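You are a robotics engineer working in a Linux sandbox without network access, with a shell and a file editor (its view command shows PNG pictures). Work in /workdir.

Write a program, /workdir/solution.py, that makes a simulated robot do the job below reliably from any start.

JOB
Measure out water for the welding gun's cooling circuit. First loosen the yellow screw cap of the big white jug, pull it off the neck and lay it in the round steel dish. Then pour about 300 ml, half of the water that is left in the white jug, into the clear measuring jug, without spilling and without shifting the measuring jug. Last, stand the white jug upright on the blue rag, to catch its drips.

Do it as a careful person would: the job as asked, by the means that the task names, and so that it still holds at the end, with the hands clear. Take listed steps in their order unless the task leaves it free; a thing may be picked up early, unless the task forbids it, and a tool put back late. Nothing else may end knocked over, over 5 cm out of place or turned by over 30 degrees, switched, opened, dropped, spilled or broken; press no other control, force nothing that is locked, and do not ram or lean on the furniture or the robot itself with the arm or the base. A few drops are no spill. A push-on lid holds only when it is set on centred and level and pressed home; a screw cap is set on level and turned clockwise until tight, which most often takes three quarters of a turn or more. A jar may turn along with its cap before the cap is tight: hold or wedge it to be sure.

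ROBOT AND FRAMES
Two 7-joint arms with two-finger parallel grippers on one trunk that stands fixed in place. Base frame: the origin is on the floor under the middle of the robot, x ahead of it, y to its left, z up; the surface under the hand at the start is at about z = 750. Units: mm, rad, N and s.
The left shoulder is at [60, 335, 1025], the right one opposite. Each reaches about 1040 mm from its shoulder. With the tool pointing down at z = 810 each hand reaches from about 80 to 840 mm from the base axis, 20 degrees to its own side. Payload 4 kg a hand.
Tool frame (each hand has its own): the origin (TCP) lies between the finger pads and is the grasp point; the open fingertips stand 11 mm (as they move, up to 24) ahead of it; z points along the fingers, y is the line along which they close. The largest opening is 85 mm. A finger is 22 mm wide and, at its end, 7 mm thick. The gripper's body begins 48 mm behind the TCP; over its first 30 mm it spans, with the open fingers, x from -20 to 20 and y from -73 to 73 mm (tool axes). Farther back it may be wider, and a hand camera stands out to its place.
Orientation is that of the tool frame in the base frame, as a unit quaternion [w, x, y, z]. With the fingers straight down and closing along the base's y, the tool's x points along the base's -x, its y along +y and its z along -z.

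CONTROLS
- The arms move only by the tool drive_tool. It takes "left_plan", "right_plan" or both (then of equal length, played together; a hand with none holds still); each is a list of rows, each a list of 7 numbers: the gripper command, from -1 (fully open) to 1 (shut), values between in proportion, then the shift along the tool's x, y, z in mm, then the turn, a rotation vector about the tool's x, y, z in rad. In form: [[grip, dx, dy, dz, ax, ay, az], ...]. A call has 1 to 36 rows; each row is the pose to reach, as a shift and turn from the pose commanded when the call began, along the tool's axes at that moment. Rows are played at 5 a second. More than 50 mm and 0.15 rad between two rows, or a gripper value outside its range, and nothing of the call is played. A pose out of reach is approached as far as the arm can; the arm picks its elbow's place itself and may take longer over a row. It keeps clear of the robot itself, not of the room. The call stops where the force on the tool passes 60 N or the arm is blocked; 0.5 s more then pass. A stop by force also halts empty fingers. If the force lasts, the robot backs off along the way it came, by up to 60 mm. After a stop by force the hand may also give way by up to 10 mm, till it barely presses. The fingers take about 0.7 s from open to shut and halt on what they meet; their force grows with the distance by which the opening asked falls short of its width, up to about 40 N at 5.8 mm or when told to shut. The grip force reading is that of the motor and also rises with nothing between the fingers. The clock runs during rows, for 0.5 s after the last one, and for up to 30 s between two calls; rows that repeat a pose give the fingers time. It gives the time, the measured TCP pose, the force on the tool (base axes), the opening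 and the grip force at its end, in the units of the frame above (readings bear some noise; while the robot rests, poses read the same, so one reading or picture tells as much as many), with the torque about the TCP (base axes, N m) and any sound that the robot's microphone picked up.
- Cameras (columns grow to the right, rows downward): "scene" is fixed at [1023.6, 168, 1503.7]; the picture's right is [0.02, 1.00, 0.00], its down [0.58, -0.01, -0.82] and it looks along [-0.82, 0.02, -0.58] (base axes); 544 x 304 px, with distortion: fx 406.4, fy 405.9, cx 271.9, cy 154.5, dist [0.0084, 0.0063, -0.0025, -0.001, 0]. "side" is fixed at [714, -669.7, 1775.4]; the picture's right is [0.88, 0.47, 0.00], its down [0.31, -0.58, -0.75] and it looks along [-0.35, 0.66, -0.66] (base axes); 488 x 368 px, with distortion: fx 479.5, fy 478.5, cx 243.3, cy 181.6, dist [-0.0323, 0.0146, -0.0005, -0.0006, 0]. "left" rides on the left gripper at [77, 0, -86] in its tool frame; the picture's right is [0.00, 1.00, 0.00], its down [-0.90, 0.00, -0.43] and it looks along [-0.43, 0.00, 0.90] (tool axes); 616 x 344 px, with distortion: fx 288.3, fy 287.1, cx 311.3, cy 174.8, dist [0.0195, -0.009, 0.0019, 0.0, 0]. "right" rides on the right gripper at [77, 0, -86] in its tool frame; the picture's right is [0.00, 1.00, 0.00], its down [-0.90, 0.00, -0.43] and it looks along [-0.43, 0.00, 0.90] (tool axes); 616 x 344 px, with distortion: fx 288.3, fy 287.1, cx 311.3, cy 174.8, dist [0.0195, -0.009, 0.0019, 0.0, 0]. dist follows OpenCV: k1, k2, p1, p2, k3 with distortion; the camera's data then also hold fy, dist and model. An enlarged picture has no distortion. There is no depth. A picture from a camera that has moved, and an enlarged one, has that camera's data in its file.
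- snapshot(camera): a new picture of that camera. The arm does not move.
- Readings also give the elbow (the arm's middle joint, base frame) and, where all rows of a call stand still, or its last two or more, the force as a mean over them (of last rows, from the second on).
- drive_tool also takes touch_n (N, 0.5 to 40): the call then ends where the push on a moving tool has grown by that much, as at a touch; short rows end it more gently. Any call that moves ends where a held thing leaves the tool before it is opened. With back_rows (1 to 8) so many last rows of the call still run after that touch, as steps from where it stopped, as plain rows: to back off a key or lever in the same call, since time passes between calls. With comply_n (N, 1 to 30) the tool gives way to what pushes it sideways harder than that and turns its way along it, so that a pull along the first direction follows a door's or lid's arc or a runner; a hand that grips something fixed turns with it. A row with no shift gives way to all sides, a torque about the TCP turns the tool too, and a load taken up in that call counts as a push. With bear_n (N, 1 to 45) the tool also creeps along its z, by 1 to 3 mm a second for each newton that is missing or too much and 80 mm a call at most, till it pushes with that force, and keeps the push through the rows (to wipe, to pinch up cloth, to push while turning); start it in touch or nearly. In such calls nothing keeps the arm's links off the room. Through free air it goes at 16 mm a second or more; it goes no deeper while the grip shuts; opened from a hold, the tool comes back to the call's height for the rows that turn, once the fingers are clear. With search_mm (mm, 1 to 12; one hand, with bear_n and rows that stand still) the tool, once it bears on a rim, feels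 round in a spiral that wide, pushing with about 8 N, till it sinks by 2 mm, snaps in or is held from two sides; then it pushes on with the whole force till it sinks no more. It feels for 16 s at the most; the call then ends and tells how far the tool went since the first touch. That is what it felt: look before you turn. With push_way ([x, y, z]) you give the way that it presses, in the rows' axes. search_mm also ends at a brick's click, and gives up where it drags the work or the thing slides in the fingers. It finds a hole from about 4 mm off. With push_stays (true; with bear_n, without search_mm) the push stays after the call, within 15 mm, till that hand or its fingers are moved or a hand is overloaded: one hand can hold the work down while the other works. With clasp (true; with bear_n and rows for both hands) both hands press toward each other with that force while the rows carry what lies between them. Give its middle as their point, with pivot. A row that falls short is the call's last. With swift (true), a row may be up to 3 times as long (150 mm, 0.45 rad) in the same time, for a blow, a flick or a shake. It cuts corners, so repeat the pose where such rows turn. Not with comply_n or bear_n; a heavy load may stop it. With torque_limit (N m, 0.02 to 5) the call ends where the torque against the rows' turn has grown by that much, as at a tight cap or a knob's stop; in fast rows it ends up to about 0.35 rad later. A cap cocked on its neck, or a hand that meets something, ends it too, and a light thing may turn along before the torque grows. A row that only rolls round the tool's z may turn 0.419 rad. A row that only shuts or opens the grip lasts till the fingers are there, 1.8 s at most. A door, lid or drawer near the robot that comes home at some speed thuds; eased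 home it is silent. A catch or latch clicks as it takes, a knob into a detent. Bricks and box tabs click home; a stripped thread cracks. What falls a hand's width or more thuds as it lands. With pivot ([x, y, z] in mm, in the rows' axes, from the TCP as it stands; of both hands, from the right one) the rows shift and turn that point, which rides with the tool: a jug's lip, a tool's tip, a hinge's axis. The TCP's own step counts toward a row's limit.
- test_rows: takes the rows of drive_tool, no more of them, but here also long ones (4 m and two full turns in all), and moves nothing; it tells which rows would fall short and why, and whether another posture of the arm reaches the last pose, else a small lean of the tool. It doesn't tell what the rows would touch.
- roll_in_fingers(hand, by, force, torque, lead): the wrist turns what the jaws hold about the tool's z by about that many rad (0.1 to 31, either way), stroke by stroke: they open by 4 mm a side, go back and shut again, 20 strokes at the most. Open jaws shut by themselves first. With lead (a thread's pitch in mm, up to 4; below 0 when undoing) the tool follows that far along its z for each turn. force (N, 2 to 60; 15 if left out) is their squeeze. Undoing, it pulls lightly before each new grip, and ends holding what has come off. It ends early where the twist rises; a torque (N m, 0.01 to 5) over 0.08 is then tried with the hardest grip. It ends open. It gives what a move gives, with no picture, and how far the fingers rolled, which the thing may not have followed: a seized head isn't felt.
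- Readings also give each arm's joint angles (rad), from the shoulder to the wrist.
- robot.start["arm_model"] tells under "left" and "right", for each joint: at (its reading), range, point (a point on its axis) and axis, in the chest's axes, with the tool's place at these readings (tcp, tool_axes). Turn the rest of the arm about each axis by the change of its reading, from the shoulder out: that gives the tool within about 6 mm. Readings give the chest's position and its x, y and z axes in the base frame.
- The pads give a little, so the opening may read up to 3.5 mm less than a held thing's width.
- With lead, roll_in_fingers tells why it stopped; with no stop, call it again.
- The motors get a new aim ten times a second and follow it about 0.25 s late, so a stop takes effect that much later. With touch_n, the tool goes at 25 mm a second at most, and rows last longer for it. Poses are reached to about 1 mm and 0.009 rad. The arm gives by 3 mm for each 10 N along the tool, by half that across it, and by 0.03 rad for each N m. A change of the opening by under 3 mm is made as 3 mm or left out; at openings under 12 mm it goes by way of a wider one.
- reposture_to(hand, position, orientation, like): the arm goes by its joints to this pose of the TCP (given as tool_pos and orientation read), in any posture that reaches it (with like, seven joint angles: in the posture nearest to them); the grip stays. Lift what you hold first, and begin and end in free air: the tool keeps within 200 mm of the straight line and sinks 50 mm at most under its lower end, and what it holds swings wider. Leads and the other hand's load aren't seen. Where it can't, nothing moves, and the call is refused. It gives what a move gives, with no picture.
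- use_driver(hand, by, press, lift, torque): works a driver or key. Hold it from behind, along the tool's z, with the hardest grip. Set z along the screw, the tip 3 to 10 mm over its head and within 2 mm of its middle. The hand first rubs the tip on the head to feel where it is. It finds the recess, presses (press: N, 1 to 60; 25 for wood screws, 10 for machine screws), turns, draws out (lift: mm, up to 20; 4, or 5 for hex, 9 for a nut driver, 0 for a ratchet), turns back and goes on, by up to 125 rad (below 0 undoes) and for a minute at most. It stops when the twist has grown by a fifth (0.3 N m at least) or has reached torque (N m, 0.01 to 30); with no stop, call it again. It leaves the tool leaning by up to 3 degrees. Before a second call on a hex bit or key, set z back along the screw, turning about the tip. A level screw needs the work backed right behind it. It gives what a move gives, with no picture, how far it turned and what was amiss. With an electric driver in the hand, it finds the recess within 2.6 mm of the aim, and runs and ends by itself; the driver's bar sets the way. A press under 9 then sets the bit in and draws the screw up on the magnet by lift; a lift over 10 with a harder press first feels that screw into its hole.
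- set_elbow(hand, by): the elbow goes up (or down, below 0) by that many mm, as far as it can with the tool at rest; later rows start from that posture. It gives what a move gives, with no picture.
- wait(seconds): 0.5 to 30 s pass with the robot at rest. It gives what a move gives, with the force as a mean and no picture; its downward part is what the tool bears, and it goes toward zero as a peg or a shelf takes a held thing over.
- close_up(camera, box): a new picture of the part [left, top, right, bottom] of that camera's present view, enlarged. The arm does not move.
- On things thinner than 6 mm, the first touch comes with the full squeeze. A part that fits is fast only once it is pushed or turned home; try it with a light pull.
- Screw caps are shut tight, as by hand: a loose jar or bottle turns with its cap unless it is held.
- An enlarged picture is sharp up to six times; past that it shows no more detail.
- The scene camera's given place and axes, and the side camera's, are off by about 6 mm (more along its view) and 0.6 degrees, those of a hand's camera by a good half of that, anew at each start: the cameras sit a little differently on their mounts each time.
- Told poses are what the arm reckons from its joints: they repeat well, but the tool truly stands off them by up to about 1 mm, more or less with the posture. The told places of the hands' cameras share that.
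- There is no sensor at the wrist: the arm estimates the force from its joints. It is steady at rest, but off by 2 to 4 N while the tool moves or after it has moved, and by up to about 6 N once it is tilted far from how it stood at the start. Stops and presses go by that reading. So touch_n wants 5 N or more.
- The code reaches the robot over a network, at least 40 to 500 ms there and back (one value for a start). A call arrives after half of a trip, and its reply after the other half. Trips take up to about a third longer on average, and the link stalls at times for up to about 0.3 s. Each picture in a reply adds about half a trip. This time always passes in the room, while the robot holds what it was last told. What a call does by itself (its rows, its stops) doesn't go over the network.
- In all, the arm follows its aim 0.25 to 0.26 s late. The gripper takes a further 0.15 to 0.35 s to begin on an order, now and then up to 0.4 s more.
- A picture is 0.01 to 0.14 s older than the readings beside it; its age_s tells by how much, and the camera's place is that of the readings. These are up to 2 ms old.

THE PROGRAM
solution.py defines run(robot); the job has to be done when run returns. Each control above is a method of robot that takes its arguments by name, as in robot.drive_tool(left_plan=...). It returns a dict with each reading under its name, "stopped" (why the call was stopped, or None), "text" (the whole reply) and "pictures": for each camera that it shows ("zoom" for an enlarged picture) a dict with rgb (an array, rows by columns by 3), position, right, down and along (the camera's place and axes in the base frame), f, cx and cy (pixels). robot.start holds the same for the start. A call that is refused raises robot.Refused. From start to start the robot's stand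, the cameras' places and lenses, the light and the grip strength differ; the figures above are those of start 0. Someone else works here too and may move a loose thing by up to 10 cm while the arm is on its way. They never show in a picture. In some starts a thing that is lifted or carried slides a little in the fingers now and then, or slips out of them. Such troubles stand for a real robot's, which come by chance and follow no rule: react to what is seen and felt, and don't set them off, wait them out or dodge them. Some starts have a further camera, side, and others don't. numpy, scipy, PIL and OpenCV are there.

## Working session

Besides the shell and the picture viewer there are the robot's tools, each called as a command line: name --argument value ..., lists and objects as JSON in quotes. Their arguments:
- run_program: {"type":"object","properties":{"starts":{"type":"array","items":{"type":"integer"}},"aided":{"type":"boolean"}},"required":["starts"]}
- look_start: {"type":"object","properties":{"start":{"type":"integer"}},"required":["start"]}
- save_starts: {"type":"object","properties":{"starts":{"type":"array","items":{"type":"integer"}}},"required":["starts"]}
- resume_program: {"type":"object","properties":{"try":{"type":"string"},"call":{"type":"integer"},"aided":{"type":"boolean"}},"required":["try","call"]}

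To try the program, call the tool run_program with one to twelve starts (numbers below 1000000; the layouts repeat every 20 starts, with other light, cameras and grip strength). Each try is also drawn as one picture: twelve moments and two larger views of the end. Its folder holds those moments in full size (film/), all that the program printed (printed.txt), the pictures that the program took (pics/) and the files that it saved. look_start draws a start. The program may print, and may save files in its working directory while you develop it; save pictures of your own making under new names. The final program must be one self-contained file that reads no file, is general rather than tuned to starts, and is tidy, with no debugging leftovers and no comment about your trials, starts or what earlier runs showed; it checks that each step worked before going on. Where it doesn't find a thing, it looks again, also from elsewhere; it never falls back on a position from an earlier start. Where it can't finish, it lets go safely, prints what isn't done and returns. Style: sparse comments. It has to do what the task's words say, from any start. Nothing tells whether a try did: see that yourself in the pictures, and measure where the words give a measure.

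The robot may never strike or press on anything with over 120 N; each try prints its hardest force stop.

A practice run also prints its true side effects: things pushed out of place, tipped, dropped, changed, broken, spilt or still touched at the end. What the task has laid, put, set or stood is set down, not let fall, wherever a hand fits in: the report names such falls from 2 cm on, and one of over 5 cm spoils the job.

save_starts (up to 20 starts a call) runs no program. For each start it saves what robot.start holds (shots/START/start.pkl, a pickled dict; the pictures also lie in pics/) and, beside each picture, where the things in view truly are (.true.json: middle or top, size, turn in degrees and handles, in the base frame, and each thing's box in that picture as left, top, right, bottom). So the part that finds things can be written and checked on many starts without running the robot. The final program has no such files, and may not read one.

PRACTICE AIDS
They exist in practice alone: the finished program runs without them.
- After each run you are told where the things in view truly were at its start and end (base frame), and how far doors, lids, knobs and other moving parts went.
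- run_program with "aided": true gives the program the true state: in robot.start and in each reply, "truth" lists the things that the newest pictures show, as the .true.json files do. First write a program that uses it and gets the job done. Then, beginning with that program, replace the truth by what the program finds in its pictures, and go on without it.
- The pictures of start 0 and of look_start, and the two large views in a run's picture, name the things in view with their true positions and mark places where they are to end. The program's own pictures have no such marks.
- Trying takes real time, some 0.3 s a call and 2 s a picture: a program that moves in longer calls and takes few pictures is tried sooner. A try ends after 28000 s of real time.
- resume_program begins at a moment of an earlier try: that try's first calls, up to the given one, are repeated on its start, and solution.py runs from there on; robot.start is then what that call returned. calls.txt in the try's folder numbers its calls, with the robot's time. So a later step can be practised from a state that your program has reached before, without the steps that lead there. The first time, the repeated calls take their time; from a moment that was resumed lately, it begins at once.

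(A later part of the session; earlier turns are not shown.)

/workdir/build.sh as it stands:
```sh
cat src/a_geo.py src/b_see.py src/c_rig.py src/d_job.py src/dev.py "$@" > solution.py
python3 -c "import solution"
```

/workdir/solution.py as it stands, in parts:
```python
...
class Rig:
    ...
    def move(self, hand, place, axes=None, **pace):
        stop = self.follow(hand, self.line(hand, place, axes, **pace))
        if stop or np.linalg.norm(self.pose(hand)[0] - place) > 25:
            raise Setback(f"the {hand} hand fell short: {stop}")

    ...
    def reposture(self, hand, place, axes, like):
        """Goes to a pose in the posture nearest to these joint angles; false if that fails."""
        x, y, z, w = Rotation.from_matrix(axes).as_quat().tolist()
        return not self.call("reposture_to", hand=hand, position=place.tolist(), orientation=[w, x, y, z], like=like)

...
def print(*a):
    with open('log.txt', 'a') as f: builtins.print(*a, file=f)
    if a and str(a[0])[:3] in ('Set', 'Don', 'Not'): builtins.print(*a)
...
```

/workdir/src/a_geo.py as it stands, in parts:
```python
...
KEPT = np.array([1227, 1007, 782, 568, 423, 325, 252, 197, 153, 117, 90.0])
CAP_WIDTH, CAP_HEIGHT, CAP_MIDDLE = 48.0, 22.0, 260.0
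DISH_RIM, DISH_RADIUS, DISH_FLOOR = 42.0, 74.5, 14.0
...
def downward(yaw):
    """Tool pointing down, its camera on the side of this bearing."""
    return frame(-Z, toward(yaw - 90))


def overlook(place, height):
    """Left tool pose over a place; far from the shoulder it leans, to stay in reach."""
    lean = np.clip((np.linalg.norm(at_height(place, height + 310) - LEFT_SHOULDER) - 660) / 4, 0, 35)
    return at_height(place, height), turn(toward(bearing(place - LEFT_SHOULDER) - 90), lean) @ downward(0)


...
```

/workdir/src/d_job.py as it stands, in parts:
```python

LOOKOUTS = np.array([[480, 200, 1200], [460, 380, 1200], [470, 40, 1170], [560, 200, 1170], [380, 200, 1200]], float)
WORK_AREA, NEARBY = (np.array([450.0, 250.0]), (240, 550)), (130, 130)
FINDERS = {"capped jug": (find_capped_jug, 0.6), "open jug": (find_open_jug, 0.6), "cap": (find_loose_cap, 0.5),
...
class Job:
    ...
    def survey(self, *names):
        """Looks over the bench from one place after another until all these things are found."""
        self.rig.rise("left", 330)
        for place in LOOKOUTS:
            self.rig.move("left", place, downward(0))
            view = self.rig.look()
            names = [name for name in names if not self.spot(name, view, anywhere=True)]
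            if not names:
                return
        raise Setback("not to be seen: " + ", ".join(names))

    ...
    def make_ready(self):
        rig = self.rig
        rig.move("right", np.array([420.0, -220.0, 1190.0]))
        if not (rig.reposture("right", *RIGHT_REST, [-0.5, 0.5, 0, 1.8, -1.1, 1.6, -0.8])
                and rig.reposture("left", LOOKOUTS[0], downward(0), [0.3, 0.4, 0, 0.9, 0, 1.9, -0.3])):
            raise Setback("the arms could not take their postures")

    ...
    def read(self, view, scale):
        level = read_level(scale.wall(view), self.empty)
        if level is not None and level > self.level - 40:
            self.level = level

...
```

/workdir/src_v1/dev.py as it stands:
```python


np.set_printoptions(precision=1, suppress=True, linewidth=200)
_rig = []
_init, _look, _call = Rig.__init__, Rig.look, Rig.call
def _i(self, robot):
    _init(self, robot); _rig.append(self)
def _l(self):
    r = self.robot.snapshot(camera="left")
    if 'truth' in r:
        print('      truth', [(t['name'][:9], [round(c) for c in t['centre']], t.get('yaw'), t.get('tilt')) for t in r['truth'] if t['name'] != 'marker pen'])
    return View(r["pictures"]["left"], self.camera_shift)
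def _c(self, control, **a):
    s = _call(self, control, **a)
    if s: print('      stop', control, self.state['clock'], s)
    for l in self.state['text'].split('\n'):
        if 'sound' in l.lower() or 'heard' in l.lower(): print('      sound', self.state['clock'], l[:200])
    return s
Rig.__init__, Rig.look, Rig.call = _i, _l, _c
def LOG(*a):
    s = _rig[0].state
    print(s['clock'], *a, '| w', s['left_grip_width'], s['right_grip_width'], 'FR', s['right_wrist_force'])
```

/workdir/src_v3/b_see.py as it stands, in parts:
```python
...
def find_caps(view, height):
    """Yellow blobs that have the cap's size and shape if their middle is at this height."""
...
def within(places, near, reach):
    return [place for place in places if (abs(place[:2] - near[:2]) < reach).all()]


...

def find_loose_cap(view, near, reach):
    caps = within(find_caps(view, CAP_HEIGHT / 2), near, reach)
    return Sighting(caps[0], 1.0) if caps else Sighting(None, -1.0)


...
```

```bash
cd /workdir; sed -n 260,520p src/d_job.py; cat src/dev.py src/dry.py src/x2.py
```

```text
    def tip(self, tilt, margin=0.0, swing=1.5, eased=True):
        """Tilts the jug about its lip."""
        start = self.tilt()
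        self.bear([self.pouring(start + k * (tilt - start), margin) for k in shares(abs(tilt - start) / swing, eased)])

    def watch(self, high=False):
        """Brings the left camera to where it sees the measuring jug, and the mouth over it."""
        cup = self.place("measuring jug")
        # The farther the measuring jug stands, the more the white jug points away, to spare the shoulder.
        self.heading = np.clip(160 - 0.26 * (apart(cup, RIGHT_SHOULDER) - 785), 135, 165)
        distance, aside, height, target = (200, 18, 430, 200) if high else (320, 38, 250, 150)
        camera = cup + distance * toward(self.heading - aside) + height * Z
        self.rig.move("left", *camera_pose(camera, cup + target * Z))

    def cup_stayed(self, view):
        cup = self.place("measuring jug")
        if not self.spot("measuring jug", view, least=0.3):
            raise Setback("the measuring jug is not to be seen")
        return apart(self.place("measuring jug"), cup) < 15

    def find_mouth(self, views, reach, arc=175):
        """The mouth's place in the frame that the held jug is believed to have."""
        origin, axes = self.jug_pose()
        return Sighting(*search(
            lambda places: np.mean([mouth_score(view, origin + places @ axes.T, axes, arc) for view in views], axis=0),
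            JUG_TOP * Z, reach, 3.0))

    def gauge(self, views, reach):
        """Learns from the mouth's place how the jug has slid and turned in the fingers."""
        before = self.bar, self.grasp
        for _ in range(2):
            mouth, quality, _ = self.find_mouth(views, reach)
            hinges = np.array([self.grasp[:, 1], Z])
            levers = np.cross(hinges, JUG_TOP * Z - self.bar)[:, 1]
            twist = Rotation.from_rotvec(mouth[1] / (levers @ levers) * levers @ hinges).as_matrix()
            self.bar, self.grasp = JUG_TOP * Z + twist.T @ (self.bar - mouth), twist.T @ self.grasp
            LOG('gauge', mouth - JUG_TOP * Z, quality, 'bar', self.bar)
            reach = np.minimum(reach, 9)
        if quality < 0.6:
            self.bar, self.grasp = before
        return quality >= 0.6

    def hold_stayed(self, view, leeway):
        """False if the mouth fits plainly better beyond this sideways leeway than within it."""
        near, far = (self.find_mouth([view], reach, arc=90) for reach in ((6, leeway, 0), (15, 42, 0)))
        LOG('mouth', near.place - JUG_TOP * Z, near.quality, far.place - JUG_TOP * Z, far.quality)
        return far.quality < max(0.5, near.quality + 0.2)

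    def hold_true(self):
        """Whether the jug has turned so little in the fingers that its tilt tells what it holds."""
        return Rotation.from_matrix(self.grasp @ LOADED_GRASP.T).magnitude() < np.radians(5)

    def hold_jug(self):
        if not self.at_bar:
            self.look_down_on("open jug", 420)
            jug, _, heading = self.seen["open jug"]
            self.take_bar(jug, heading)

    def lift_jug(self):
        rig = self.rig
        self.watch()
        start, squeeze, width = rig.pose("right")[0], rig.state["right_grip_force"], rig.state["right_grip_width"]
        self.bar, self.grasp, self.aloft = LOADED_BAR, LOADED_GRASP, True
        for place, step in ((start + 25 * Z, 9), (at_height(start, CARRY), 22)):
            self.carry(place, step=step)
            LOG('lifted')
            if rig.state["right_grip_force"] < 0.85 * squeeze or abs(rig.state["right_grip_width"] - width) > 1.3:
                raise Setback("the white jug has slipped in the fingers")

    def aim(self):
        """Brings the mouth over the measuring jug, and checks that both are in their places."""
        rig = self.rig
        for _ in range(5):
            if np.linalg.norm(self.pouring(self.tilt())[0] - rig.pose("right")[0]) > 40:
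                if self.tilt() > SAFE_TILT + 5:
                    self.carry(rig.pose("right")[0] + 20 * Z, jug_axes(self.heading, SAFE_TILT) @ self.grasp)
                self.watch()
                self.carry(*self.pouring(SAFE_TILT, 20), step=18)
                LOG('over cup', rig.state['right_joint angles'])
                self.tip(86, 20)
            self.watch(high=True)
            views = [rig.look()]
            if not self.cup_stayed(views[0]):
                continue
            self.watch()
            views.append(rig.look())
            if not self.gauge(views, (27, 45, 39)):
                raise Setback("the white jug's mouth is not to be seen")
            if (abs(self.bar - LOADED_BAR) > 15).any():
                raise Setback("the white jug has slid too far in the fingers")
            self.carry(*self.pouring(90), step=8, swing=1.5)
            view = rig.look()
            cup, quality, _ = find_cup(view, self.place("measuring jug"), (15, 15))
            LOG('cup from the side', cup, quality)
            if quality > 0.3 and self.hold_stayed(view, 6):
                scale = Scale(view, cup)
                if self.empty is None:
                    self.empty = scale.wall(view)
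                return scale
        raise Setback("the mouth could not be brought over the measuring jug")

    def read(self, view, scale):
        level = read_level(scale.wall(view), self.empty)
        if level is not None and level > self.level - 40:
            self.level = level

    def run_water(self, scale):
        """Tilts on, step by step, while watching the level, and tilts back in time; false if something moved."""
        rig = self.rig
        self.tip(self.brink, swing=2.5)
        kept, readings, before = np.interp(self.brink, TILTS, KEPT), [], self.level
        try:
            while kept > (KEPT[-1] if self.level else 250):
                view = rig.look()
                if not (scale.in_place(view) and self.hold_stayed(view, 12)):
                    return False
                self.read(view, scale)
                readings.append((rig.state["clock"], self.level))
                times, levels = np.transpose(readings[-4:])
                cycle = np.ptp(times) / (len(times) - 1) if len(times) > 1 else 1.0
                rate = np.clip(np.polyfit(times, levels, 1)[0] if len(times) > 2 else 0, 0, 1.5 * FLOW)
                poured = self.level + rate * (0.45 + 0.6 * cycle)
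                # The aim lies midway between the amount asked for and half of what the tilt shows there was.
                if self.level > before + 100 and self.hold_true():
                    self.fillings.append(poured + np.interp(self.tilt(), TILTS, KEPT) + HELD_BACK)
                    self.target = ASKED + np.clip((np.median(self.fillings) / 2 - ASKED) / 2, -45, 45)
                missing = self.target - poured
                LOG('tilt %.1f kept %.0f level %.0f rate %.1f target %.0f missing %.0f rim %.2f' % (self.tilt(), kept, self.level, rate, self.target, missing, view.ring(scale.rim, CUP_RADIUS)[0]), np.round(self.fillings[-1:]))
                if missing < 8:
                    break
                kept -= 70 if kept > 850 else min(FLOW * cycle, 40, max(0.5 * missing, 14))
                self.tip(np.interp(-kept, -KEPT, TILTS), swing=3, eased=False)
        finally:
            self.brink = max(self.tilt() - 3, 97)
            self.tip(92, swing=5, eased=False)
        self.read(rig.look(), scale)
        LOG('poured', self.level, 'of', self.target)
        return True

    def pour(self):
        rig, aimed = self.rig, False
        self.hold_jug()
        self.look_down_on("measuring jug", 330)
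        self.lift_jug()
        self.pass_halfway(CARRYING_POSTURE, POURING_POSTURE)
        self.cup_stayed(rig.look())
        for _ in range(5):
            if not aimed:
                scale = self.aim()
                self.brink = max(np.interp(self.level - 1000, -KEPT, TILTS), 97)
            aimed = self.run_water(scale)
            if self.level > self.target - 25:
                return
            if aimed and not self.level:
                raise Setback("no water is to be seen in the measuring jug")
        raise Setback("too little water is in the measuring jug")

    def bring_over(self, base, heading):
        """Carries the jug clear of the measuring jug and, upright, to high over this place."""
        if self.tilt() > 45:
            self.pass_halfway(POURING_POSTURE, CARRYING_POSTURE)
        self.carry(*self.holding(at_height(base, CARRY - BAR[2]), jug_axes(heading)), step=35, swing=6.5)
        LOG('upright')

    def set_down(self, base, heading):
        if not self.rig.feel("right", *self.holding(base - 40 * Z, jug_axes(heading)), force=8):
            raise Setback("the white jug found nothing to stand on")
        self.seen["open jug"], self.aloft = Sighting(at_height(self.jug_pose()[0], 0), 1.0, heading), False
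        LOG('down', self.jug_pose()[0])

    def rag_seen(self, least):
        """Finds the rag from the side; returns a heading that squares the jug with it."""
        rag = self.place("rag")
        self.rig.rise("left", 300)
        self.rig.move("left", *camera_pose(rag + [0, 350, 320], rag + 40 * Z))
        if not self.spot("rag", self.rig.look(), least=least):
            raise Setback("the rag is not to be seen")
        return np.clip(170 + wrap(self.seen["rag"].heading - 170, 90), 150, 180)

    def jug_on_rag(self):
        self.look_down_on("open jug", 420)
        return apart(self.place("open jug"), self.place("rag")) < 30

    def stand_jug(self):
        rig = self.rig
        if not self.aloft:
            if self.jug_on_rag():
                return
            self.hold_jug()
            self.lift_jug()
        self.bring_over(self.place("rag"), 170)
        heading = self.rag_seen(0.6)
        self.carry(*self.holding(self.place("rag") + 165 * Z, jug_axes(heading)), step=30)
        self.carry(*self.holding(self.place("rag") + 70 * Z, jug_axes(heading)), step=25)
        heading = self.rag_seen(0.25)
        rig.rise("left", 460)
        rig.move("left", *overlook(self.place("rag") + [-40, 20, 0], 460))
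        self.gauge([rig.look()], (27, 45, 0))
        self.carry(*self.holding(self.place("rag") + 60 * Z, jug_axes(heading)), step=12, swing=3)
        self.set_down(self.place("rag"), heading)
        self.leave_bar()
        if not self.jug_on_rag():
            raise Setback("the white jug is not in the middle of the rag")

    def regroup(self):
        """Puts the jug back if it is in the air, and frees the hands of all but a loose cap."""
        rig = self.rig
        if self.aloft and rig.holds("right", BAR_WIDTH):
            jug, _, heading = self.seen["open jug"]
            self.watch()
            if self.tilt() > 20 or apart(self.jug_pose()[0], jug) > 30:
                self.bring_over(jug, heading)
            if self.jug_pose()[0][2] > BENCH + 70:
                self.carry(*self.holding(jug + 70 * Z, jug_axes(heading)))
            self.set_down(jug, heading)
        self.aloft = False
        if not (self.uncapped and rig.holds("left", CAP_WIDTH, CAP_HEIGHT)):
            rig.grip("left", 85)
        rig.rise("left", 340)
        if self.at_bar:
            self.leave_bar()
        rig.rise("right", 380)
        rig.move("right", *RIGHT_REST)

    def put_cap_away(self):
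        if self.rig.holds("left", CAP_WIDTH, CAP_HEIGHT):
            self.rig.move("left", at_height(self.place("dish"), 330), downward(0))
            self.lower_cap(self.place("dish"))


def attempt(step):
    try:
        step()
        return True
    except Setback as setback:
        print("Setback:", setback)
        LOG('SETBACK', step.__name__)
        return False


def run(robot):
    job = Job(robot)
    steps = [(job.make_ready, "bringing the arms into place"), (job.undo_cap, "undoing the cap"),
             (job.lay_cap, "laying the cap in the dish"), (job.pour, "pouring the water"),
             (job.stand_jug, "standing the white jug on the rag")]
    for done, (step, _) in enumerate(steps):
        for _ in range(5):
            if attempt(step):
                break
            if done:
                attempt(job.regroup)
        else:
            attempt(job.put_cap_away)
            print("Not done:", ", ".join(text for _, text in steps[done:]))
            return
    print(f"Done, with about {job.level:.0f} ml in the measuring jug.")


import pickle, builtins
def print(*a):
    with open('log.txt', 'a') as f: builtins.print(*a, file=f)
    if a and str(a[0])[:3] in ('Set', 'Don', 'Not'): builtins.print(*a)
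np.set_printoptions(precision=1, suppress=True, linewidth=200)
_rig, _last, _looks, _job = [], {}, [], []
_jinit = Job.__init__
def _j(self, robot):
    _jinit(self, robot); _job.append(self)
Job.__init__ = _j
_init, _look, _call = Rig.__init__, Rig.look, Rig.call
def _jug(t, axes0):
    from scipy.optimize import least_squares
    c, h = np.array(t['centre'], float), np.array(t['handles'][0], float)
    def f(w):
        A = Rotation.from_rotvec(w).as_matrix() @ axes0
        return np.r_[A @ [-70, 0, 37] - (h - c), 1.5 * (np.degrees(np.arccos(np.clip(A[2, 2], -1, 1))) - t['tilt']), 0.4 * (A[:, 0] @ toward(t['yaw'] + 90)) / (0.006 * np.hypot(*A[:2, 0]) + 0.002), 0.5 * w]
    A = Rotation.from_rotvec(least_squares(f, np.ones(3) * 1e-3).x).as_matrix() @ axes0
    return c + 121 * A[:, 2], A
def SHOW(r):
    out = []
    for t in r.get('truth', []):
        if t['name'][:5] not in ('deion', 'measu', 'shop ', 'lid', 'parts', 'wire '): continue
        v = ([round(c) for c in t['centre']], t.get('yaw'), t.get('tilt'))
        old = _last.get(t['name'])
        if old is None or max(abs(a - b) for a, b in zip(old[0], v[0])) > 2 or (old[2] or 0) != (v[2] or 0):
            _last[t['name']] = v
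            s = f"{t['name'][:5]}{v[0]}{v[1]},{v[2]}"
            rig = _rig[0]
            if t['name'].startswith('deio') and rig.grips['right'] == 1:
                p, R = rig.pose('right'); A0 = R @ BAR_GRASP.T
                m, A = _jug(t, A0); jo, jA = _job[0].jug_pose()
                s += f" (mouth {m.round()} in hand {(A0.T @ (m - p) + BAR).round()} err {(jA.T @ (m - jo) - JUG_TOP * Z).round()} {np.degrees(Rotation.from_matrix(jA.T @ A).as_rotvec()).round()} rot {np.degrees(Rotation.from_matrix(A0.T @ A).as_rotvec()).round()})"
            if t['name'] == 'lid' and rig.grips['left'] == 1:
                p, R = rig.pose('left'); s += f" (in hand {(R.T @ (np.array(t['centre']) - p)).round()})"
            out.append(s)
    if out: print('        T', _rig[0].state['clock'], ' '.join(out))
def _i(self, robot):
    _init(self, robot); _rig.append(self)
def _l(self):
    r = self.robot.snapshot(camera="left")
    SHOW(r)
    _looks.append(dict(clock=self.state['clock'], shift=self.camera_shift, truth=r.get('truth'), right=self.pose('right'), left=self.pose('left'), hold=(_job[0].bar, _job[0].grasp)))
    pickle.dump(_looks, open('looks.pkl', 'wb'))
    return View(r["pictures"]["left"], self.camera_shift)
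def _c(self, control, **a):
    s = _call(self, control, **a)
    if s: print('      stop', control, self.state['clock'], s)
    for l in self.state['text'].split('\n'):
        if 'sound' in l.lower() or 'heard' in l.lower(): print('      sound', self.state['clock'], l[:200])
    SHOW(self.state)
    return s
Rig.__init__, Rig.look, Rig.call = _i, _l, _c
def LOG(*a):
    s = _rig[0].state
    print(s['clock'], *a, '| w', s['left_grip_width'], s['right_grip_width'], s['right_grip_force'])
def _water(self, scale):
    self.tip(97)
    self.hold_stayed(self.rig.look(), 12)
    LOG('dry', self.tilt(), self.rig.state['right_joint angles'])
    self.tip(92, swing=5, eased=False)
    self.level = 300
    return True
Job.run_water = _water
_mv = Rig.move
_st = dict(dropped=False, n=0)
def _move(self, hand, place, axes=None, **pace):
    _mv(self, hand, place, axes, **pace)
    j = _job[0]
    if hand == 'left' and j.uncapped and not _st['dropped']:
        _st['n'] += 1
        mode = 1 if j.place('open jug')[1] > 130 else 2 if j.place('open jug')[0] > 430 else 3
        if _st['n'] == mode:
            _st['dropped'] = True
            self.grip('left', 70); self.grip('left', 0); LOG('DROPPED', mode)
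Rig.move = _move
_uc = Job.undo_cap
def _undo(self):
    _uc(self)
    for n, d in (('dish', [-60, 70, 0]), ('measuring jug', [70, 60, 0]), ('rag', [70, -70, 0])):
        self.seen[n] = self.seen[n]._replace(place=self.place(n) + d)
Job.undo_cap = _undo
_aim = Job.aim
def _a(self):
    if 'aim' not in _st:
        _st['aim'] = 1; n = 'measuring jug'
        self.seen[n] = self.seen[n]._replace(place=self.place(n) + [-60, -70, 0])
    return _aim(self)
Job.aim = _a
```

```bash
cd /workdir; ls runs | tail -12; ls runs/027*1* ; cat pr.py; cat runs/027_start1/log.txt | sed 's/| w.*//' | cut -c1-200 | head -80
```

```text
020_start4
021_start4
022_start7
023_start7
024_start7
025_start7
026_start12
026_start17
026_start9
027_start0
027_start1
027_start2
calls.txt
film
film.png
log.txt
looks.pkl
pics
printed.txt
solution.py
import sys,re,glob
for d in sys.argv[1:]:
  for f in sorted(glob.glob(f'runs/{d}/log.txt')):
    print('=====',f)
    for l in open(f):
        l=l.rstrip()
        l=re.sub(r'(\d\.\d\d)\d+',r'\1',l).replace('array','').replace('np.float64','').replace('None,None','').replace('Sighting(place=','').replace('quality=','').replace('heading=','')
        l=l.replace('the force on the tool changed by as much as was asked; the commanded pose now lies on the row\'s line, as far along as the tool got','TOUCH')
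        l=re.sub(r' +',' ',l)
        print(l[:260])
        T 2.1 deion[450, 100, 884]-90.0,0 measu[445, 380, 822]0.0,0 shop [413, -142, 753]None,None lid[450, 100, 1010]-90.0,0
23.7 spot capped jug Sighting(place=array([452.7,  98.2, 750. ]), quality=np.float64(0.9274304193954377), heading=np.float64(90.0)) 
23.7 spot dish Sighting(place=array([425. , 583.3, 750. ]), quality=0.9030959062606195, heading=0.0) 
23.7 spot measuring jug Sighting(place=array([433.3, 383.3, 750. ]), quality=0.7396284218503687, heading=0.0) 
23.7 spot rag Sighting(place=array([ 415. , -143.3,  753. ]), quality=0.9175358414649963, heading=0) 
37.9 calibrated [-0.2  0.   0. ] jug [450.5  99.8 750. ] heading 91.5 
        T 42.5 wire [575, 470, 770]-86.0,0
42.5 at cap None 
49.2 heading after turn 151.5 0.9472927867874649 
59.9 bar 
      stop roll_in_fingers 98.2 it has come off its thread and is still held
        T 98.2 deion[453, 99, 884]-30.0,0 (mouth [ 453.   99. 1005.] in hand [ -2.   2. 255.] err [-2.  2. -0.] [-0.  0. -0.] rot [-0.  0. -0.]) lid[452, 100, 1019]49.0,0 (in hand [0. 0. 7.])
98.2 roll it has come off its thread and is still held 
        T 101.4 lid[452, 99, 1073]49.0,0 (in hand [-0. -0.  7.])
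101.4 cap off 
        T 104.2 lid[452, 99, 1074]-83.0,1 (in hand [-0.  0.  7.])
        T 106.8 lid[634, 344, 1044]-90.0,1 (in hand [0. 0. 7.]) parts[420, 580, 771]-90.0,0
      sound 108.7 heard: thud
        T 108.7 lid[701, 313, 761]-84.0,0
110.7 DROPPED 2 
115.4 spot dish Sighting(place=array([423.9, 577.2, 750. ]), quality=0.6742880078228835, heading=0.0) 
117.4 spot dish Sighting(place=array([427.2, 578.3, 750. ]), quality=0.8616485312169493, heading=0.0) 
120.2 spot dish Sighting(place=array([425. , 583.3, 750. ]), quality=0.5696792469143392, heading=0.0) 
      stop drive_tool 124.3 stopped in row 13 (left hand): the force on the tool changed by as much as was asked; the commanded pose now lies on the row's line, as far along as the tool got
124.3 cap down [427.3 578.1 788.1] 
131.8 spot dish Sighting(place=array([421.7, 581.1, 750. ]), quality=0.8692700745840951, heading=0.0) 
Setback: the cap is not in the dish
131.8 SETBACK lay_cap 
148.2 spot dish Sighting(place=array([422.8, 580. , 750. ]), quality=0.8577584588987346, heading=0.0) 
156.8 spot cap Sighting(place=None, quality=-1.0, heading=0.0) 
159.4 spot cap Sighting(place=None, quality=-1.0, heading=0.0) 
162.8 spot cap Sighting(place=None, quality=-1.0, heading=0.0) 
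165.4 spot cap Sighting(place=None, quality=-1.0, heading=0.0) 
167.9 spot cap Sighting(place=None, quality=-1.0, heading=0.0) 
Setback: not to be seen: cap
167.9 SETBACK lay_cap 
174.2 spot dish Sighting(place=array([422.8, 579.4, 750. ]), quality=0.8586367567675935, heading=0.0) 
183.0 spot cap Sighting(place=None, quality=-1.0, heading=0.0) 
185.5 spot cap Sighting(place=None, quality=-1.0, heading=0.0) 
188.9 spot cap Sighting(place=None, quality=-1.0, heading=0.0) 
191.5 spot cap Sighting(place=None, quality=-1.0, heading=0.0) 
194.1 spot cap Sighting(place=None, quality=-1.0, heading=0.0) 
Setback: not to be seen: cap
194.1 SETBACK lay_cap 
200.3 spot dish Sighting(place=array([422.2, 581.1, 750. ]), quality=0.8497551042858902, heading=0.0) 
208.8 spot cap Sighting(place=None, quality=-1.0, heading=0.0) 
211.4 spot cap Sighting(place=None, quality=-1.0, heading=0.0) 
215.5 spot cap Sighting(place=None, quality=-1.0, heading=0.0) 
218.9 spot cap Sighting(place=None, quality=-1.0, heading=0.0) 
222.4 spot cap Sighting(place=None, quality=-1.0, heading=0.0) 
Setback: not to be seen: cap
222.4 SETBACK lay_cap 
228.8 spot dish Sighting(place=array([423.3, 578.3, 750. ]), quality=0.8297791708580502, heading=0.0) 
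238.1 spot cap Sighting(place=None, quality=-1.0, heading=0.0) 
240.7 spot cap Sighting(place=None, quality=-1.0, heading=0.0) 
244.8 spot cap Sighting(place=None, quality=-1.0, heading=0.0) 
248.1 spot cap Sighting(place=None, quality=-1.0, heading=0.0) 
251.5 spot cap Sighting(place=None, quality=-1.0, heading=0.0) 
Setback: not to be seen: cap
251.5 SETBACK lay_cap 
Not done: laying the cap in the dish, pouring the water, standing the white jug on the rag
```

View /workdir/runs/027_start1/film.png

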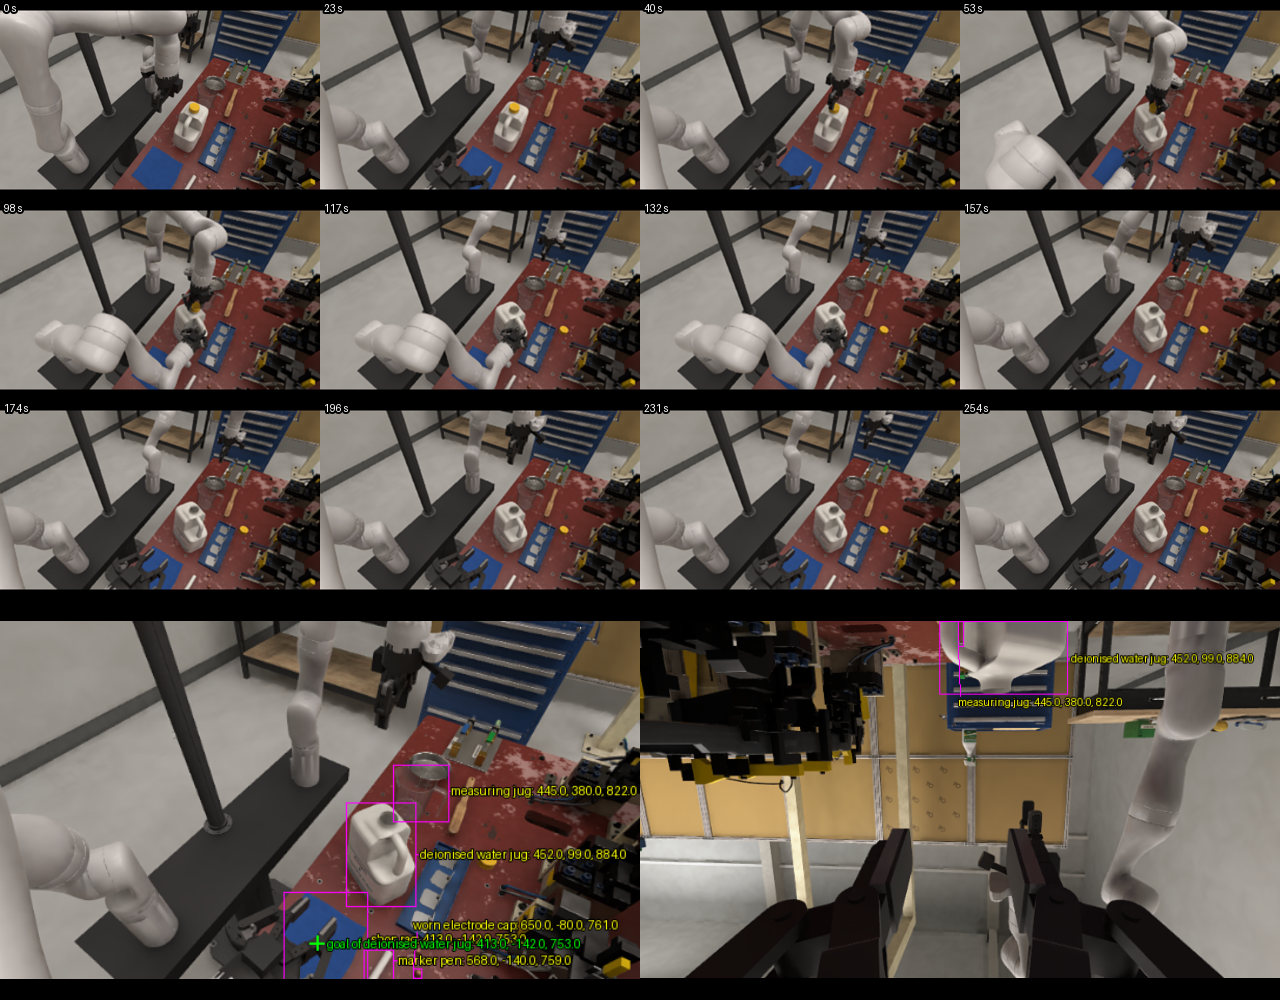

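```bash
cd /workdir; python3 pr.py 027_start2 | sed 's/| w.*//' | grep -v '^ T' | cut -c1-150 | tail -75
```

```text
===== runs/027_start2/log.txt
25.0 spot capped jug ([396.5, 98.8, 750. ]), (0.88), (93.0)) 
25.0 spot dish ([366.7, 575. , 750. ]), 0.91, 0.0) 
25.0 spot measuring jug ([376. , 377.7, 750. ]), 0.70, 0.0) 
25.0 spot rag ([ 360. , -141.7, 753. ]), 0.90, 0) 
38.9 calibrated [4.7 0.6 0. ] jug [400.8 99.6 750. ] heading 91.5 
43.3 at cap None 
49.6 heading after turn 151.5 0.86 
61.1 bar 
 stop roll_in_fingers 98.4 it has come off its thread and is still held
98.4 roll it has come off its thread and is still held 
101.4 cap off 
 sound 110.8 heard: thud
112.8 DROPPED 3 
115.5 spot dish ([371.1, 578.9, 750. ]), 0.62, 0.0) 
117.5 spot dish ([370.6, 578.9, 750. ]), 0.87, 0.0) 
120.4 spot dish ([371.7, 578.9, 750. ]), 0.44, 0.0) 
 stop drive_tool 124.4 stopped in row 13 (left hand): TOUCH
124.4 cap down [371.3 578.6 787.9] 
131.2 spot dish ([370. , 578.9, 750. ]), 0.84, 0.0) 
Setback: the cap is not in the dish
131.2 SETBACK lay_cap 
148.1 spot dish ([372.2, 578.9, 750. ]), 0.84, 0.0) 
156.3 spot cap ([579.5, 549.1, 761. ]), 1.0, 0.0) 
160.0 spot cap ([580.8, 550.9, 761. ]), 1.0, 0.0) 
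174.8 spot cap ([580.8, 551.6, 761. ]), 1.0, 0.0) 
187.4 cap off 
190.7 spot dish ([370. , 578.9, 750. ]), 0.86, 0.0) 
193.4 spot dish ([375. , 583.3, 750. ]), 0.41, 0.0) 
 stop drive_tool 197.6 stopped in row 14 (left hand): TOUCH
197.6 cap down [369.7 579.1 785.4] 
204.2 spot dish ([372.2, 579.4, 750. ]), 0.85, 0.0) 
211.1 spot open jug ([402.8, 97.2, 750. ]), (0.94), (151.5)) 
222.3 bar 
225.4 spot measuring jug ([384.3, 381. , 750. ]), 0.70, 0.0) 
227.5 spot measuring jug ([380.3, 379.7, 750. ]), 0.79, 0.0) 
235.2 lifted 
Setback: the white jug has slipped in the fingers
235.2 SETBACK pour 
 stop drive_tool 237.6 stopped in row 3 (right hand): TOUCH
237.6 down [403.1 83.8 771.5] 
261.7 spot open jug ([403.4, 86.8, 750. ]), (0.94), (151.5)) 
272.8 bar 
275.4 spot measuring jug ([379.3, 379.7, 750. ]), 0.77, 0.0) 
283.3 lifted 
287.9 lifted 
295.4 before [0.38, 0.37, -0.37, 1.73, -1.64, 0.23, 0.05] 
298.2 after [-0.03, 0.56, -1.04, 1.71, -1.56, -0.09, 0.18] 
298.2 spot measuring jug ([383., 381., 750.]), 0.51, 0.0) 
303.8 over cup [0.18, 0.81, -1.12, 1.65, -1.07, -0.25, -0.10] 
310.4 spot measuring jug ([380. , 380.3, 750. ]), 0.57, 0.0) 
318.6 over cup [0.39, 0.85, -0.93, 1.38, -1.44, -0.23, 0.18] 
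325.1 spot measuring jug ([380.3, 381.7, 750. ]), 0.58, 0.0) 
328.2 gauge [ 1.3 1.7 -9. ] 0.88 bar [-70.8 -3.1 170.3] 
328.2 gauge [0. 0. 0.3] 0.88 bar [-70.8 -3.1 169.9] 
331.8 cup from the side [381.7 380. 750. ] 0.50 
331.8 mouth [-0.7 0.3 0. ] 0.98 [-0.7 0.3 0. ] 0.98 
331.8 floor [382. 378.8 750. ] rim [[381.7 380. 894. ]] 0.36 
334.7 mouth [-1. 2. 0.] 0.93 [-1. 2. 0.] 0.93 
334.7 dry 96.67 [0.56, 0.83, -0.89, 1.52, -0.85, -0.62, -0.08] 
341.2 before [-0.03, 0.55, -1.05, 1.71, -1.47, -0.10, 0.09] 
344.0 after [0.39, 0.37, -0.35, 1.73, -1.63, 0.24, 0.03] 
348.6 upright 
354.9 spot rag ([ 365. , -141.7, 753. ]), 0.96, 0) 
363.1 spot rag ([ 363.3, -140. , 753. ]), 0.63, 0) 
370.6 gauge [-3.7 4.3 0. ] 0.99 bar [-68.2 -3.2 170.6] 
370.6 gauge [-0.3 0.3 0. ] 0.99 bar [-67.9 -3.2 170.6] 
 stop drive_tool 375.7 stopped in row 13 (right hand): TOUCH
375.7 down [ 361.9 -139.9 767.6] 
386.1 spot open jug ([ 365.9, -165.9, 750. ]), (0.97), (186.0)) 
Done, with about 300 ml in the measuring jug.
```

```bash
cd /workdir; python3 pr.py 027_start2 | sed 's/| w.*//' | cut -c1-220 | awk '/^2[89][0-9]|^3[0-9][0-9]|T 2[89]|T 3/' | grep -E 'T |down|gauge|upright|open jug' | tail -32; cat runs/027_start2/printed.txt | tail
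```

```text
 T 283.3 deion[404, 83, 905]-27.0,2 (mouth [ 401. 86. 1026.] in hand [ 1. 3. 252.] err [-0. 1. -0.] [-2. -0. -1.] rot [1. 1. 2.])
 T 287.9 deion[402, 82, 1106]-25.0,3 (mouth [ 400. 88. 1227.] in hand [ 2. 2. 252.] err [ 1. 0. -1.] [-1. 1. 1.] rot [2. 2. 3.])
 T 294.1 deion[536, 161, 1058]-25.0,72 (mouth [ 437. 220. 1095.] in hand [ 5. -8. 240.] err [ 4. -10. -12.] [ 5. 2. -0.] rot [8. 4. 2.])
 T 303.8 deion[478, 269, 999]-15.0,72 (mouth [ 370. 308. 1037.] in hand [ 4. -6. 241.] err [ 3. -8. -11.] [4. 1. 0.] rot [7. 3. 3.])
 T 308.0 deion[480, 268, 1020]-3.0,87 (mouth [ 366. 308. 1026.] in hand [ 3. -7. 241.] err [ 2. -9. -11.] [5. 1. 0.] rot [7. 3. 3.])
 T 313.6 deion[459, 274, 1035]-14.0,71 (mouth [ 351. 312. 1074.] in hand [ 2. -5. 242.] err [ 1. -7. -10.] [4. 1. 1.] rot [7. 2. 3.])
 T 318.6 deion[529, 326, 998]-17.0,71 (mouth [ 425. 372. 1038.] in hand [ 3. -6. 242.] err [ 1. -7. -10.] [4. 1. 1.] rot [7. 2. 3.])
 T 322.9 deion[530, 324, 1020]17.0,85 (mouth [ 416. 363. 1031.] in hand [ -2. 5. 245.] err [-2. 3. -8.] [-0. -1. 4.] rot [3. 0. 6.])
328.2 gauge [ 1.3 1.7 -9. ] 0.88 bar [-70.8 -3.1 170.3] 
328.2 gauge [0. 0. 0.3] 0.88 bar [-70.8 -3.1 169.9] 
 T 331.8 deion[521, 328, 1006]64.0,90 (mouth [ 410. 377. 1006.] in hand [ 1. -2. 244.] err [-1. -5. 1.] [ 4. -0. 2.] rot [6. 1. 5.])
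 T 334.7 deion[517, 329, 1008]126.0,96 (mouth [404. 370. 995.] in hand [ -0. 6. 244.] err [-2. 3. 0.] [-0. -0. 4.] rot [2. 1. 7.])
 T 336.3 deion[520, 328, 1006]97.0,92 (mouth [ 407. 370. 1002.] in hand [ -0. 5. 245.] err [-3. 2. 1.] [ 0. -1. 4.] rot [3. 0. 7.])
 T 339.5 deion[530, 160, 1058]-6.0,68 (mouth [ 425. 199. 1104.] in hand [ -3. 14. 245.] err [-4. 11. 1.] [-4. -2. 6.] rot [-1. -1. 9.])
 T 348.6 deion[432, -216, 1106]-3.0,3 (mouth [ 431. -222. 1227.] in hand [ -1. 14. 243.] err [-3. 10. -2.] [-3. -0. 7.] rot [-1. 1. 10.])
348.6 upright 
 T 350.1 deion[431, -219, 1106]-1.0,1 (mouth [ 430. -221. 1227.] in hand [ -0. 13. 242.] err [-2. 9. -2.] [-1. 0. 9.] rot [ 2. 1. 12.])
 T 357.7 deion[369, -153, 1046]11.0,2 (mouth [ 366. -150. 1167.] in hand [ 1. 12. 238.] err [-1. 8. -6.] [ 2. 1. 11.] rot [ 4. 2. 14.])
 T 359.8 deion[370, -155, 947]10.0,4 (mouth [ 369. -162. 1068.] in hand [ -2. 24. 234.] err [ -3. 21. -11.] [-4. 1. 13.] rot [-1. 2. 16.])
370.6 gauge [-3.7 4.3 0. ] 0.99 bar [-68.2 -3.2 170.6] 
370.6 gauge [-0.3 0.3 0. ] 0.99 bar [-67.9 -3.2 170.6] 
 T 372.3 deion[365, -152, 936]9.0,6 (mouth [ 359. -141. 1056.] in hand [ 2. 9. 233.] err [ 4. 0. -11.] [5. 2. 9.] rot [ 6. 3. 13.])
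 T 375.7 deion[365, -152, 891]9.0,6 (mouth [ 360. -140. 1011.] in hand [ 2. 9. 233.] err [ 4. 1. -11.] [6. 2. 9.] rot [ 6. 3. 13.]) shop [360, -142, 753]
375.7 down [ 361.9 -139.9 767.6] 
 T 377.5 deion[362, -159, 889]8.0,3
 T 379.6 deion[361, -163, 889]7.0,2 shop [357, -141, 753]
 T 383.5 deion[365, -165, 888]5.0,0
386.1 spot open jug ([ 365.9, -165.9, 750. ]), (0.97), (186.0)) 
Setback: the cap is not in the dish
Setback: the white jug has slipped in the fingers
Done, with about 300 ml in the measuring jug.
```

```bash
cd /workdir; for r in 026_start12 026_start9 026_start17 027_start0; do python3 pr.py $r | sed 's/| w.*//' | cut -c1-220 | tail -9; done
```

```text
196.8 gauge [-3.3 1.7 0. ] 0.98 bar [-67.9 -2.8 166.2] 
196.8 gauge [0. 0. 0.] 0.98 bar [-67.9 -2.8 166.2] 
 T 198.4 deion[415, -139, 946]1.0,2 (mouth [ 412. -136. 1067.] in hand [ 4. -8. 244.] err [ 2. -1. -1.] [1. 1. 1.] rot [7. 4. 1.])
 stop drive_tool 202.4 stopped in row 16 (right hand): TOUCH
 T 202.4 deion[414, -137, 889]1.0,2 (mouth [ 411. -134. 1010.] in hand [ 5. -9. 243.] err [ 2. -3. -2.] [2. 2. 1.] rot [8. 4. 0.]) shop [410, -142, 753]
202.4 down [ 412.1 -135.3 756.5] 
 T 203.9 deion[417, -139, 888]1.0,0
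211.7 spot open jug ([ 418.1, -141.3, 750. ]), (0.99), (181.5)) 
Done, with about 300 ml in the measuring jug.
193.3 gauge [-5.7 -1.7 0. ] 0.99 bar [-66.3 -2.9 162.1] 
193.3 gauge [0. 0. 0.] 0.99 bar [-66.3 -2.9 162.1] 
 T 194.8 deion[411, -88, 947]1.0,2 (mouth [ 409. -91. 1068.] in hand [ 2. 5. 251.] err [ 3. 5. -0.] [-2. 1. 2.] rot [2. 3. 4.])
 stop drive_tool 198.5 stopped in row 15 (right hand): TOUCH
 T 198.5 deion[414, -93, 890]1.0,1 (mouth [ 412. -94. 1011.] in hand [ -1. 8. 251.] err [ 1. 8. -1.] [-0. 1. 1.] rot [3. 3. 3.])
198.5 down [412.1 -85.9 756.7] 
 T 203.2 deion[415, -95, 888]-1.0,0
205.5 spot open jug ([417.4, -95.5, 750. ]), (0.98), (180.0)) 
Done, with about 300 ml in the measuring jug.
200.2 gauge [0. 0. 0.] 0.99 bar [-69.1 -3. 160.1] 
 T 201.7 deion[363, -141, 944]3.0,3 (mouth [ 360. -146. 1065.] in hand [ 2. 10. 251.] err [ 1. 8. -3.] [-3. 1. 5.] rot [0. 2. 7.])
 stop drive_tool 205.5 stopped in row 15 (right hand): TOUCH
 T 205.5 deion[363, -140, 889]3.0,2 (mouth [ 361. -143. 1010.] in hand [ 3. 6. 250.] err [ 2. 5. -3.] [-1. 2. 4.] rot [2. 3. 7.]) shop [360, -141, 753]
205.5 down [ 360.8 -136.8 758. ] 
 T 207.2 deion[363, -145, 888]3.0,1
 T 210.3 deion[365, -144, 888]4.0,0
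213.5 spot open jug ([ 365.8, -145.8, 750. ]), (0.99), (183.0)) 
Done, with about 300 ml in the measuring jug.
285.4 gauge [-1. -2.3 0. ] 0.99 bar [-66.6 -3. 162.6] 
285.4 gauge [0. 0. 0.] 0.99 bar [-66.6 -3. 162.6] 
 T 286.7 deion[410, -89, 944]0.0,1 (mouth [ 409. -91. 1065.] in hand [ 3. -3. 246.] err [ 3. -0. -3.] [-1. 0. 0.] rot [4. 2. 1.])
 stop drive_tool 290.4 stopped in row 15 (right hand): TOUCH
 T 290.4 deion[411, -89, 889]0.0,1 (mouth [ 412. -90. 1010.] in hand [ 2. -4. 247.] err [ 2. -1. -3.] [-1. -0. 0.] rot [4. 2. 1.])
290.4 down [413.1 -91.8 757.9] 
 T 291.9 deion[412, -87, 888]0.0,0
297.3 spot open jug ([413.4, -87.5, 750. ]), (0.99), (178.5)) 
Done, with about 300 ml in the measuring jug.
```

```bash
cd /workdir; cp -r src src_v4; python3 - <<'E'
import re
p='src/d_job.py'; s=open(p).read()
s=s.replace('''LOOKOUTS = np.array([[480, 200, 1200], [460, 380, 1200], [470, 40, 1170], [560, 200, 1170], [380, 200, 1200]], float)
''','''LOOKOUTS = [overlook(np.array([x, y, 0.0]), height) for x, y, height in
            ((480, 200, 450), (460, 380, 450), (470, 40, 420), (640, 250, 420), (380, 200, 450))]
''')
s=s.replace('''        for place in LOOKOUTS:
            self.rig.move("left", place, downward(0))
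''','''        for lookout in LOOKOUTS:
            self.rig.move("left", *lookout)
''')
s=s.replace('''rig.reposture("left", LOOKOUTS[0], downward(0), [''','''rig.reposture("left", *LOOKOUTS[0], [''')
open(p,'w').write(s)
p='src/b_see.py'; s=open(p).read()
s=s.replace('''def find_loose_cap(view, near, reach):
    caps = within(find_caps(view, CAP_HEIGHT / 2), near, reach)
''','''def find_loose_cap(view, near, reach):
    caps = within(find_caps(view, CAP_HEIGHT / 2), near, np.add(reach, CAP_ROLL))
''')
open(p,'w').write(s)
p='src/a_geo.py'; s=open(p).read()
s=s.replace("CAP_WIDTH, CAP_HEIGHT, CAP_MIDDLE = 48.0, 22.0, 260.0","CAP_WIDTH, CAP_HEIGHT, CAP_MIDDLE, CAP_ROLL = 48.0, 22.0, 260.0, 80.0")
open(p,'w').write(s)
E
sh build.sh src/dry.py src/x2.py; python3 -c "
import solution as s, numpy as np
for p,a in s.LOOKOUTS: print(p, a[:,2])"
```

```text
[ 480.  200. 1200.] [ 0.  0. -1.]
[ 460.  380. 1200.] [ 0.  0. -1.]
[ 470.   40. 1170.] [ 0.1 -0.1 -1. ]
[ 640.  250. 1170.] [ 0.3 -0.1 -0.9]
[ 380.  200. 1200.] [ 0.  0. -1.]
```

run_program --starts '[1]' --aided true

```text
start 1: the program ran to its end; ended at 354 s after 143 calls; force stops 0; side effects: none; picture: runs/028_start1/film.png
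truly, at the start (base frame, mm): deionised water jug middle [450.0, 100.0, 884.0], turned -90.0 degrees; measuring jug middle [445.0, 380.0, 822.0], turned 0.0 degrees; shop rag middle [413.0, -142.0, 753.0], its own corners [[316.0, -48.0, 753.0], [317.0, -233.0, 753.0], [503.0, -233.0, 755.0], [503.0, -48.0, 753.0]], 100% lying open; lid middle [450.0, 100.0, 1010.0], turned -90.0 degrees; marker pen middle [568.0, -140.0, 759.0], turned -95.0 degrees; reinforcing bracket middle [610.0, 42.0, 775.0], turned -83.0 degrees; worn electrode cap middle [630.0, -35.0, 761.0], turned -90.0 degrees
truly, at the end (base frame, mm): deionised water jug middle [414.0, -147.0, 888.0], turned 4.0 degrees; measuring jug middle [445.0, 380.0, 822.0], turned 0.0 degrees; shop rag middle [410.0, -141.0, 753.0], its own corners [[314.0, -46.0, 753.0], [314.0, -232.0, 753.0], [499.0, -233.0, 755.0], [500.0, -48.0, 753.0]], 100% lying open; marker pen middle [568.0, -140.0, 759.0], turned -95.0 degrees; worn electrode cap middle [630.0, -125.0, 761.0], turned -90.0 degrees; worn electrode cap middle [650.0, -80.0, 761.0], turned -90.0 degrees; worn electrode cap middle [630.0, -35.0, 761.0], turned -90.0 degrees; clamp switch middle [441.0, -530.0, 839.0], turned to 0.0 degrees (shut 0.0, open 60.0); blue reset button middle [355.0, -530.0, 834.0], slid to -0.0 (shut 0.0, open 4.0); reinforcing bracket middle [610.0, 42.0, 775.0], turned -83.0 degrees; weld switch middle [441.0, -605.0, 839.0], turned to 0.0 degrees (shut 0.0, open 60.0); zero count button middle [355.0, -605.0, 834.0], slid to -0.0 (shut 0.0, open 4.0); reinforcing bracket middle [606.0, 114.0, 775.0], turned -88.0 degrees; program dial middle [441.0, -680.0, 839.0], turned to 0.0 degrees (shut 0.0, open 90.0)
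truly, parts that move: blue reset button slides from 0 (shut) to 4 (open) mm: -0 at the start, -0 to -0 on the way, -0 at the end; yellow toggle lever turns from 0 (shut) to 60 (open) degrees: -0.1 at the start, -0.1 to -0.1 on the way, -0.1 at the end; green cooling water valve turns from 0 (shut) to 90 (open) degrees: 0 at the start, 0 to 0 on the way, 0 at the end; blue air valve turns from 0 (shut) to 90 (open) degrees: 0 at the start, 0 to 0 on the way, 0 at the end; clamp switch turns from 0 (shut) to 60 (open) degrees: 0 at the start, 0 to 0 on the way, 0 at the end; weld switch turns from 0 (shut) to 60 (open) degrees: 0 at the start, 0 to 0 on the way, 0 at the end; zero count button slides from 0 (shut) to 4 (open) mm: -0 at the start, -0 to -0 on the way, -0 at the end; program dial turns from 0 (shut) to 90 (open) degrees: 0 at the start, 0 to 0 on the way, 0 at the end
Setback: the cap is not in the dish
Done, with about 300 ml in the measuring jug.
```

```bash
cd /workdir; sh build.sh
```

```text
(no output)
```

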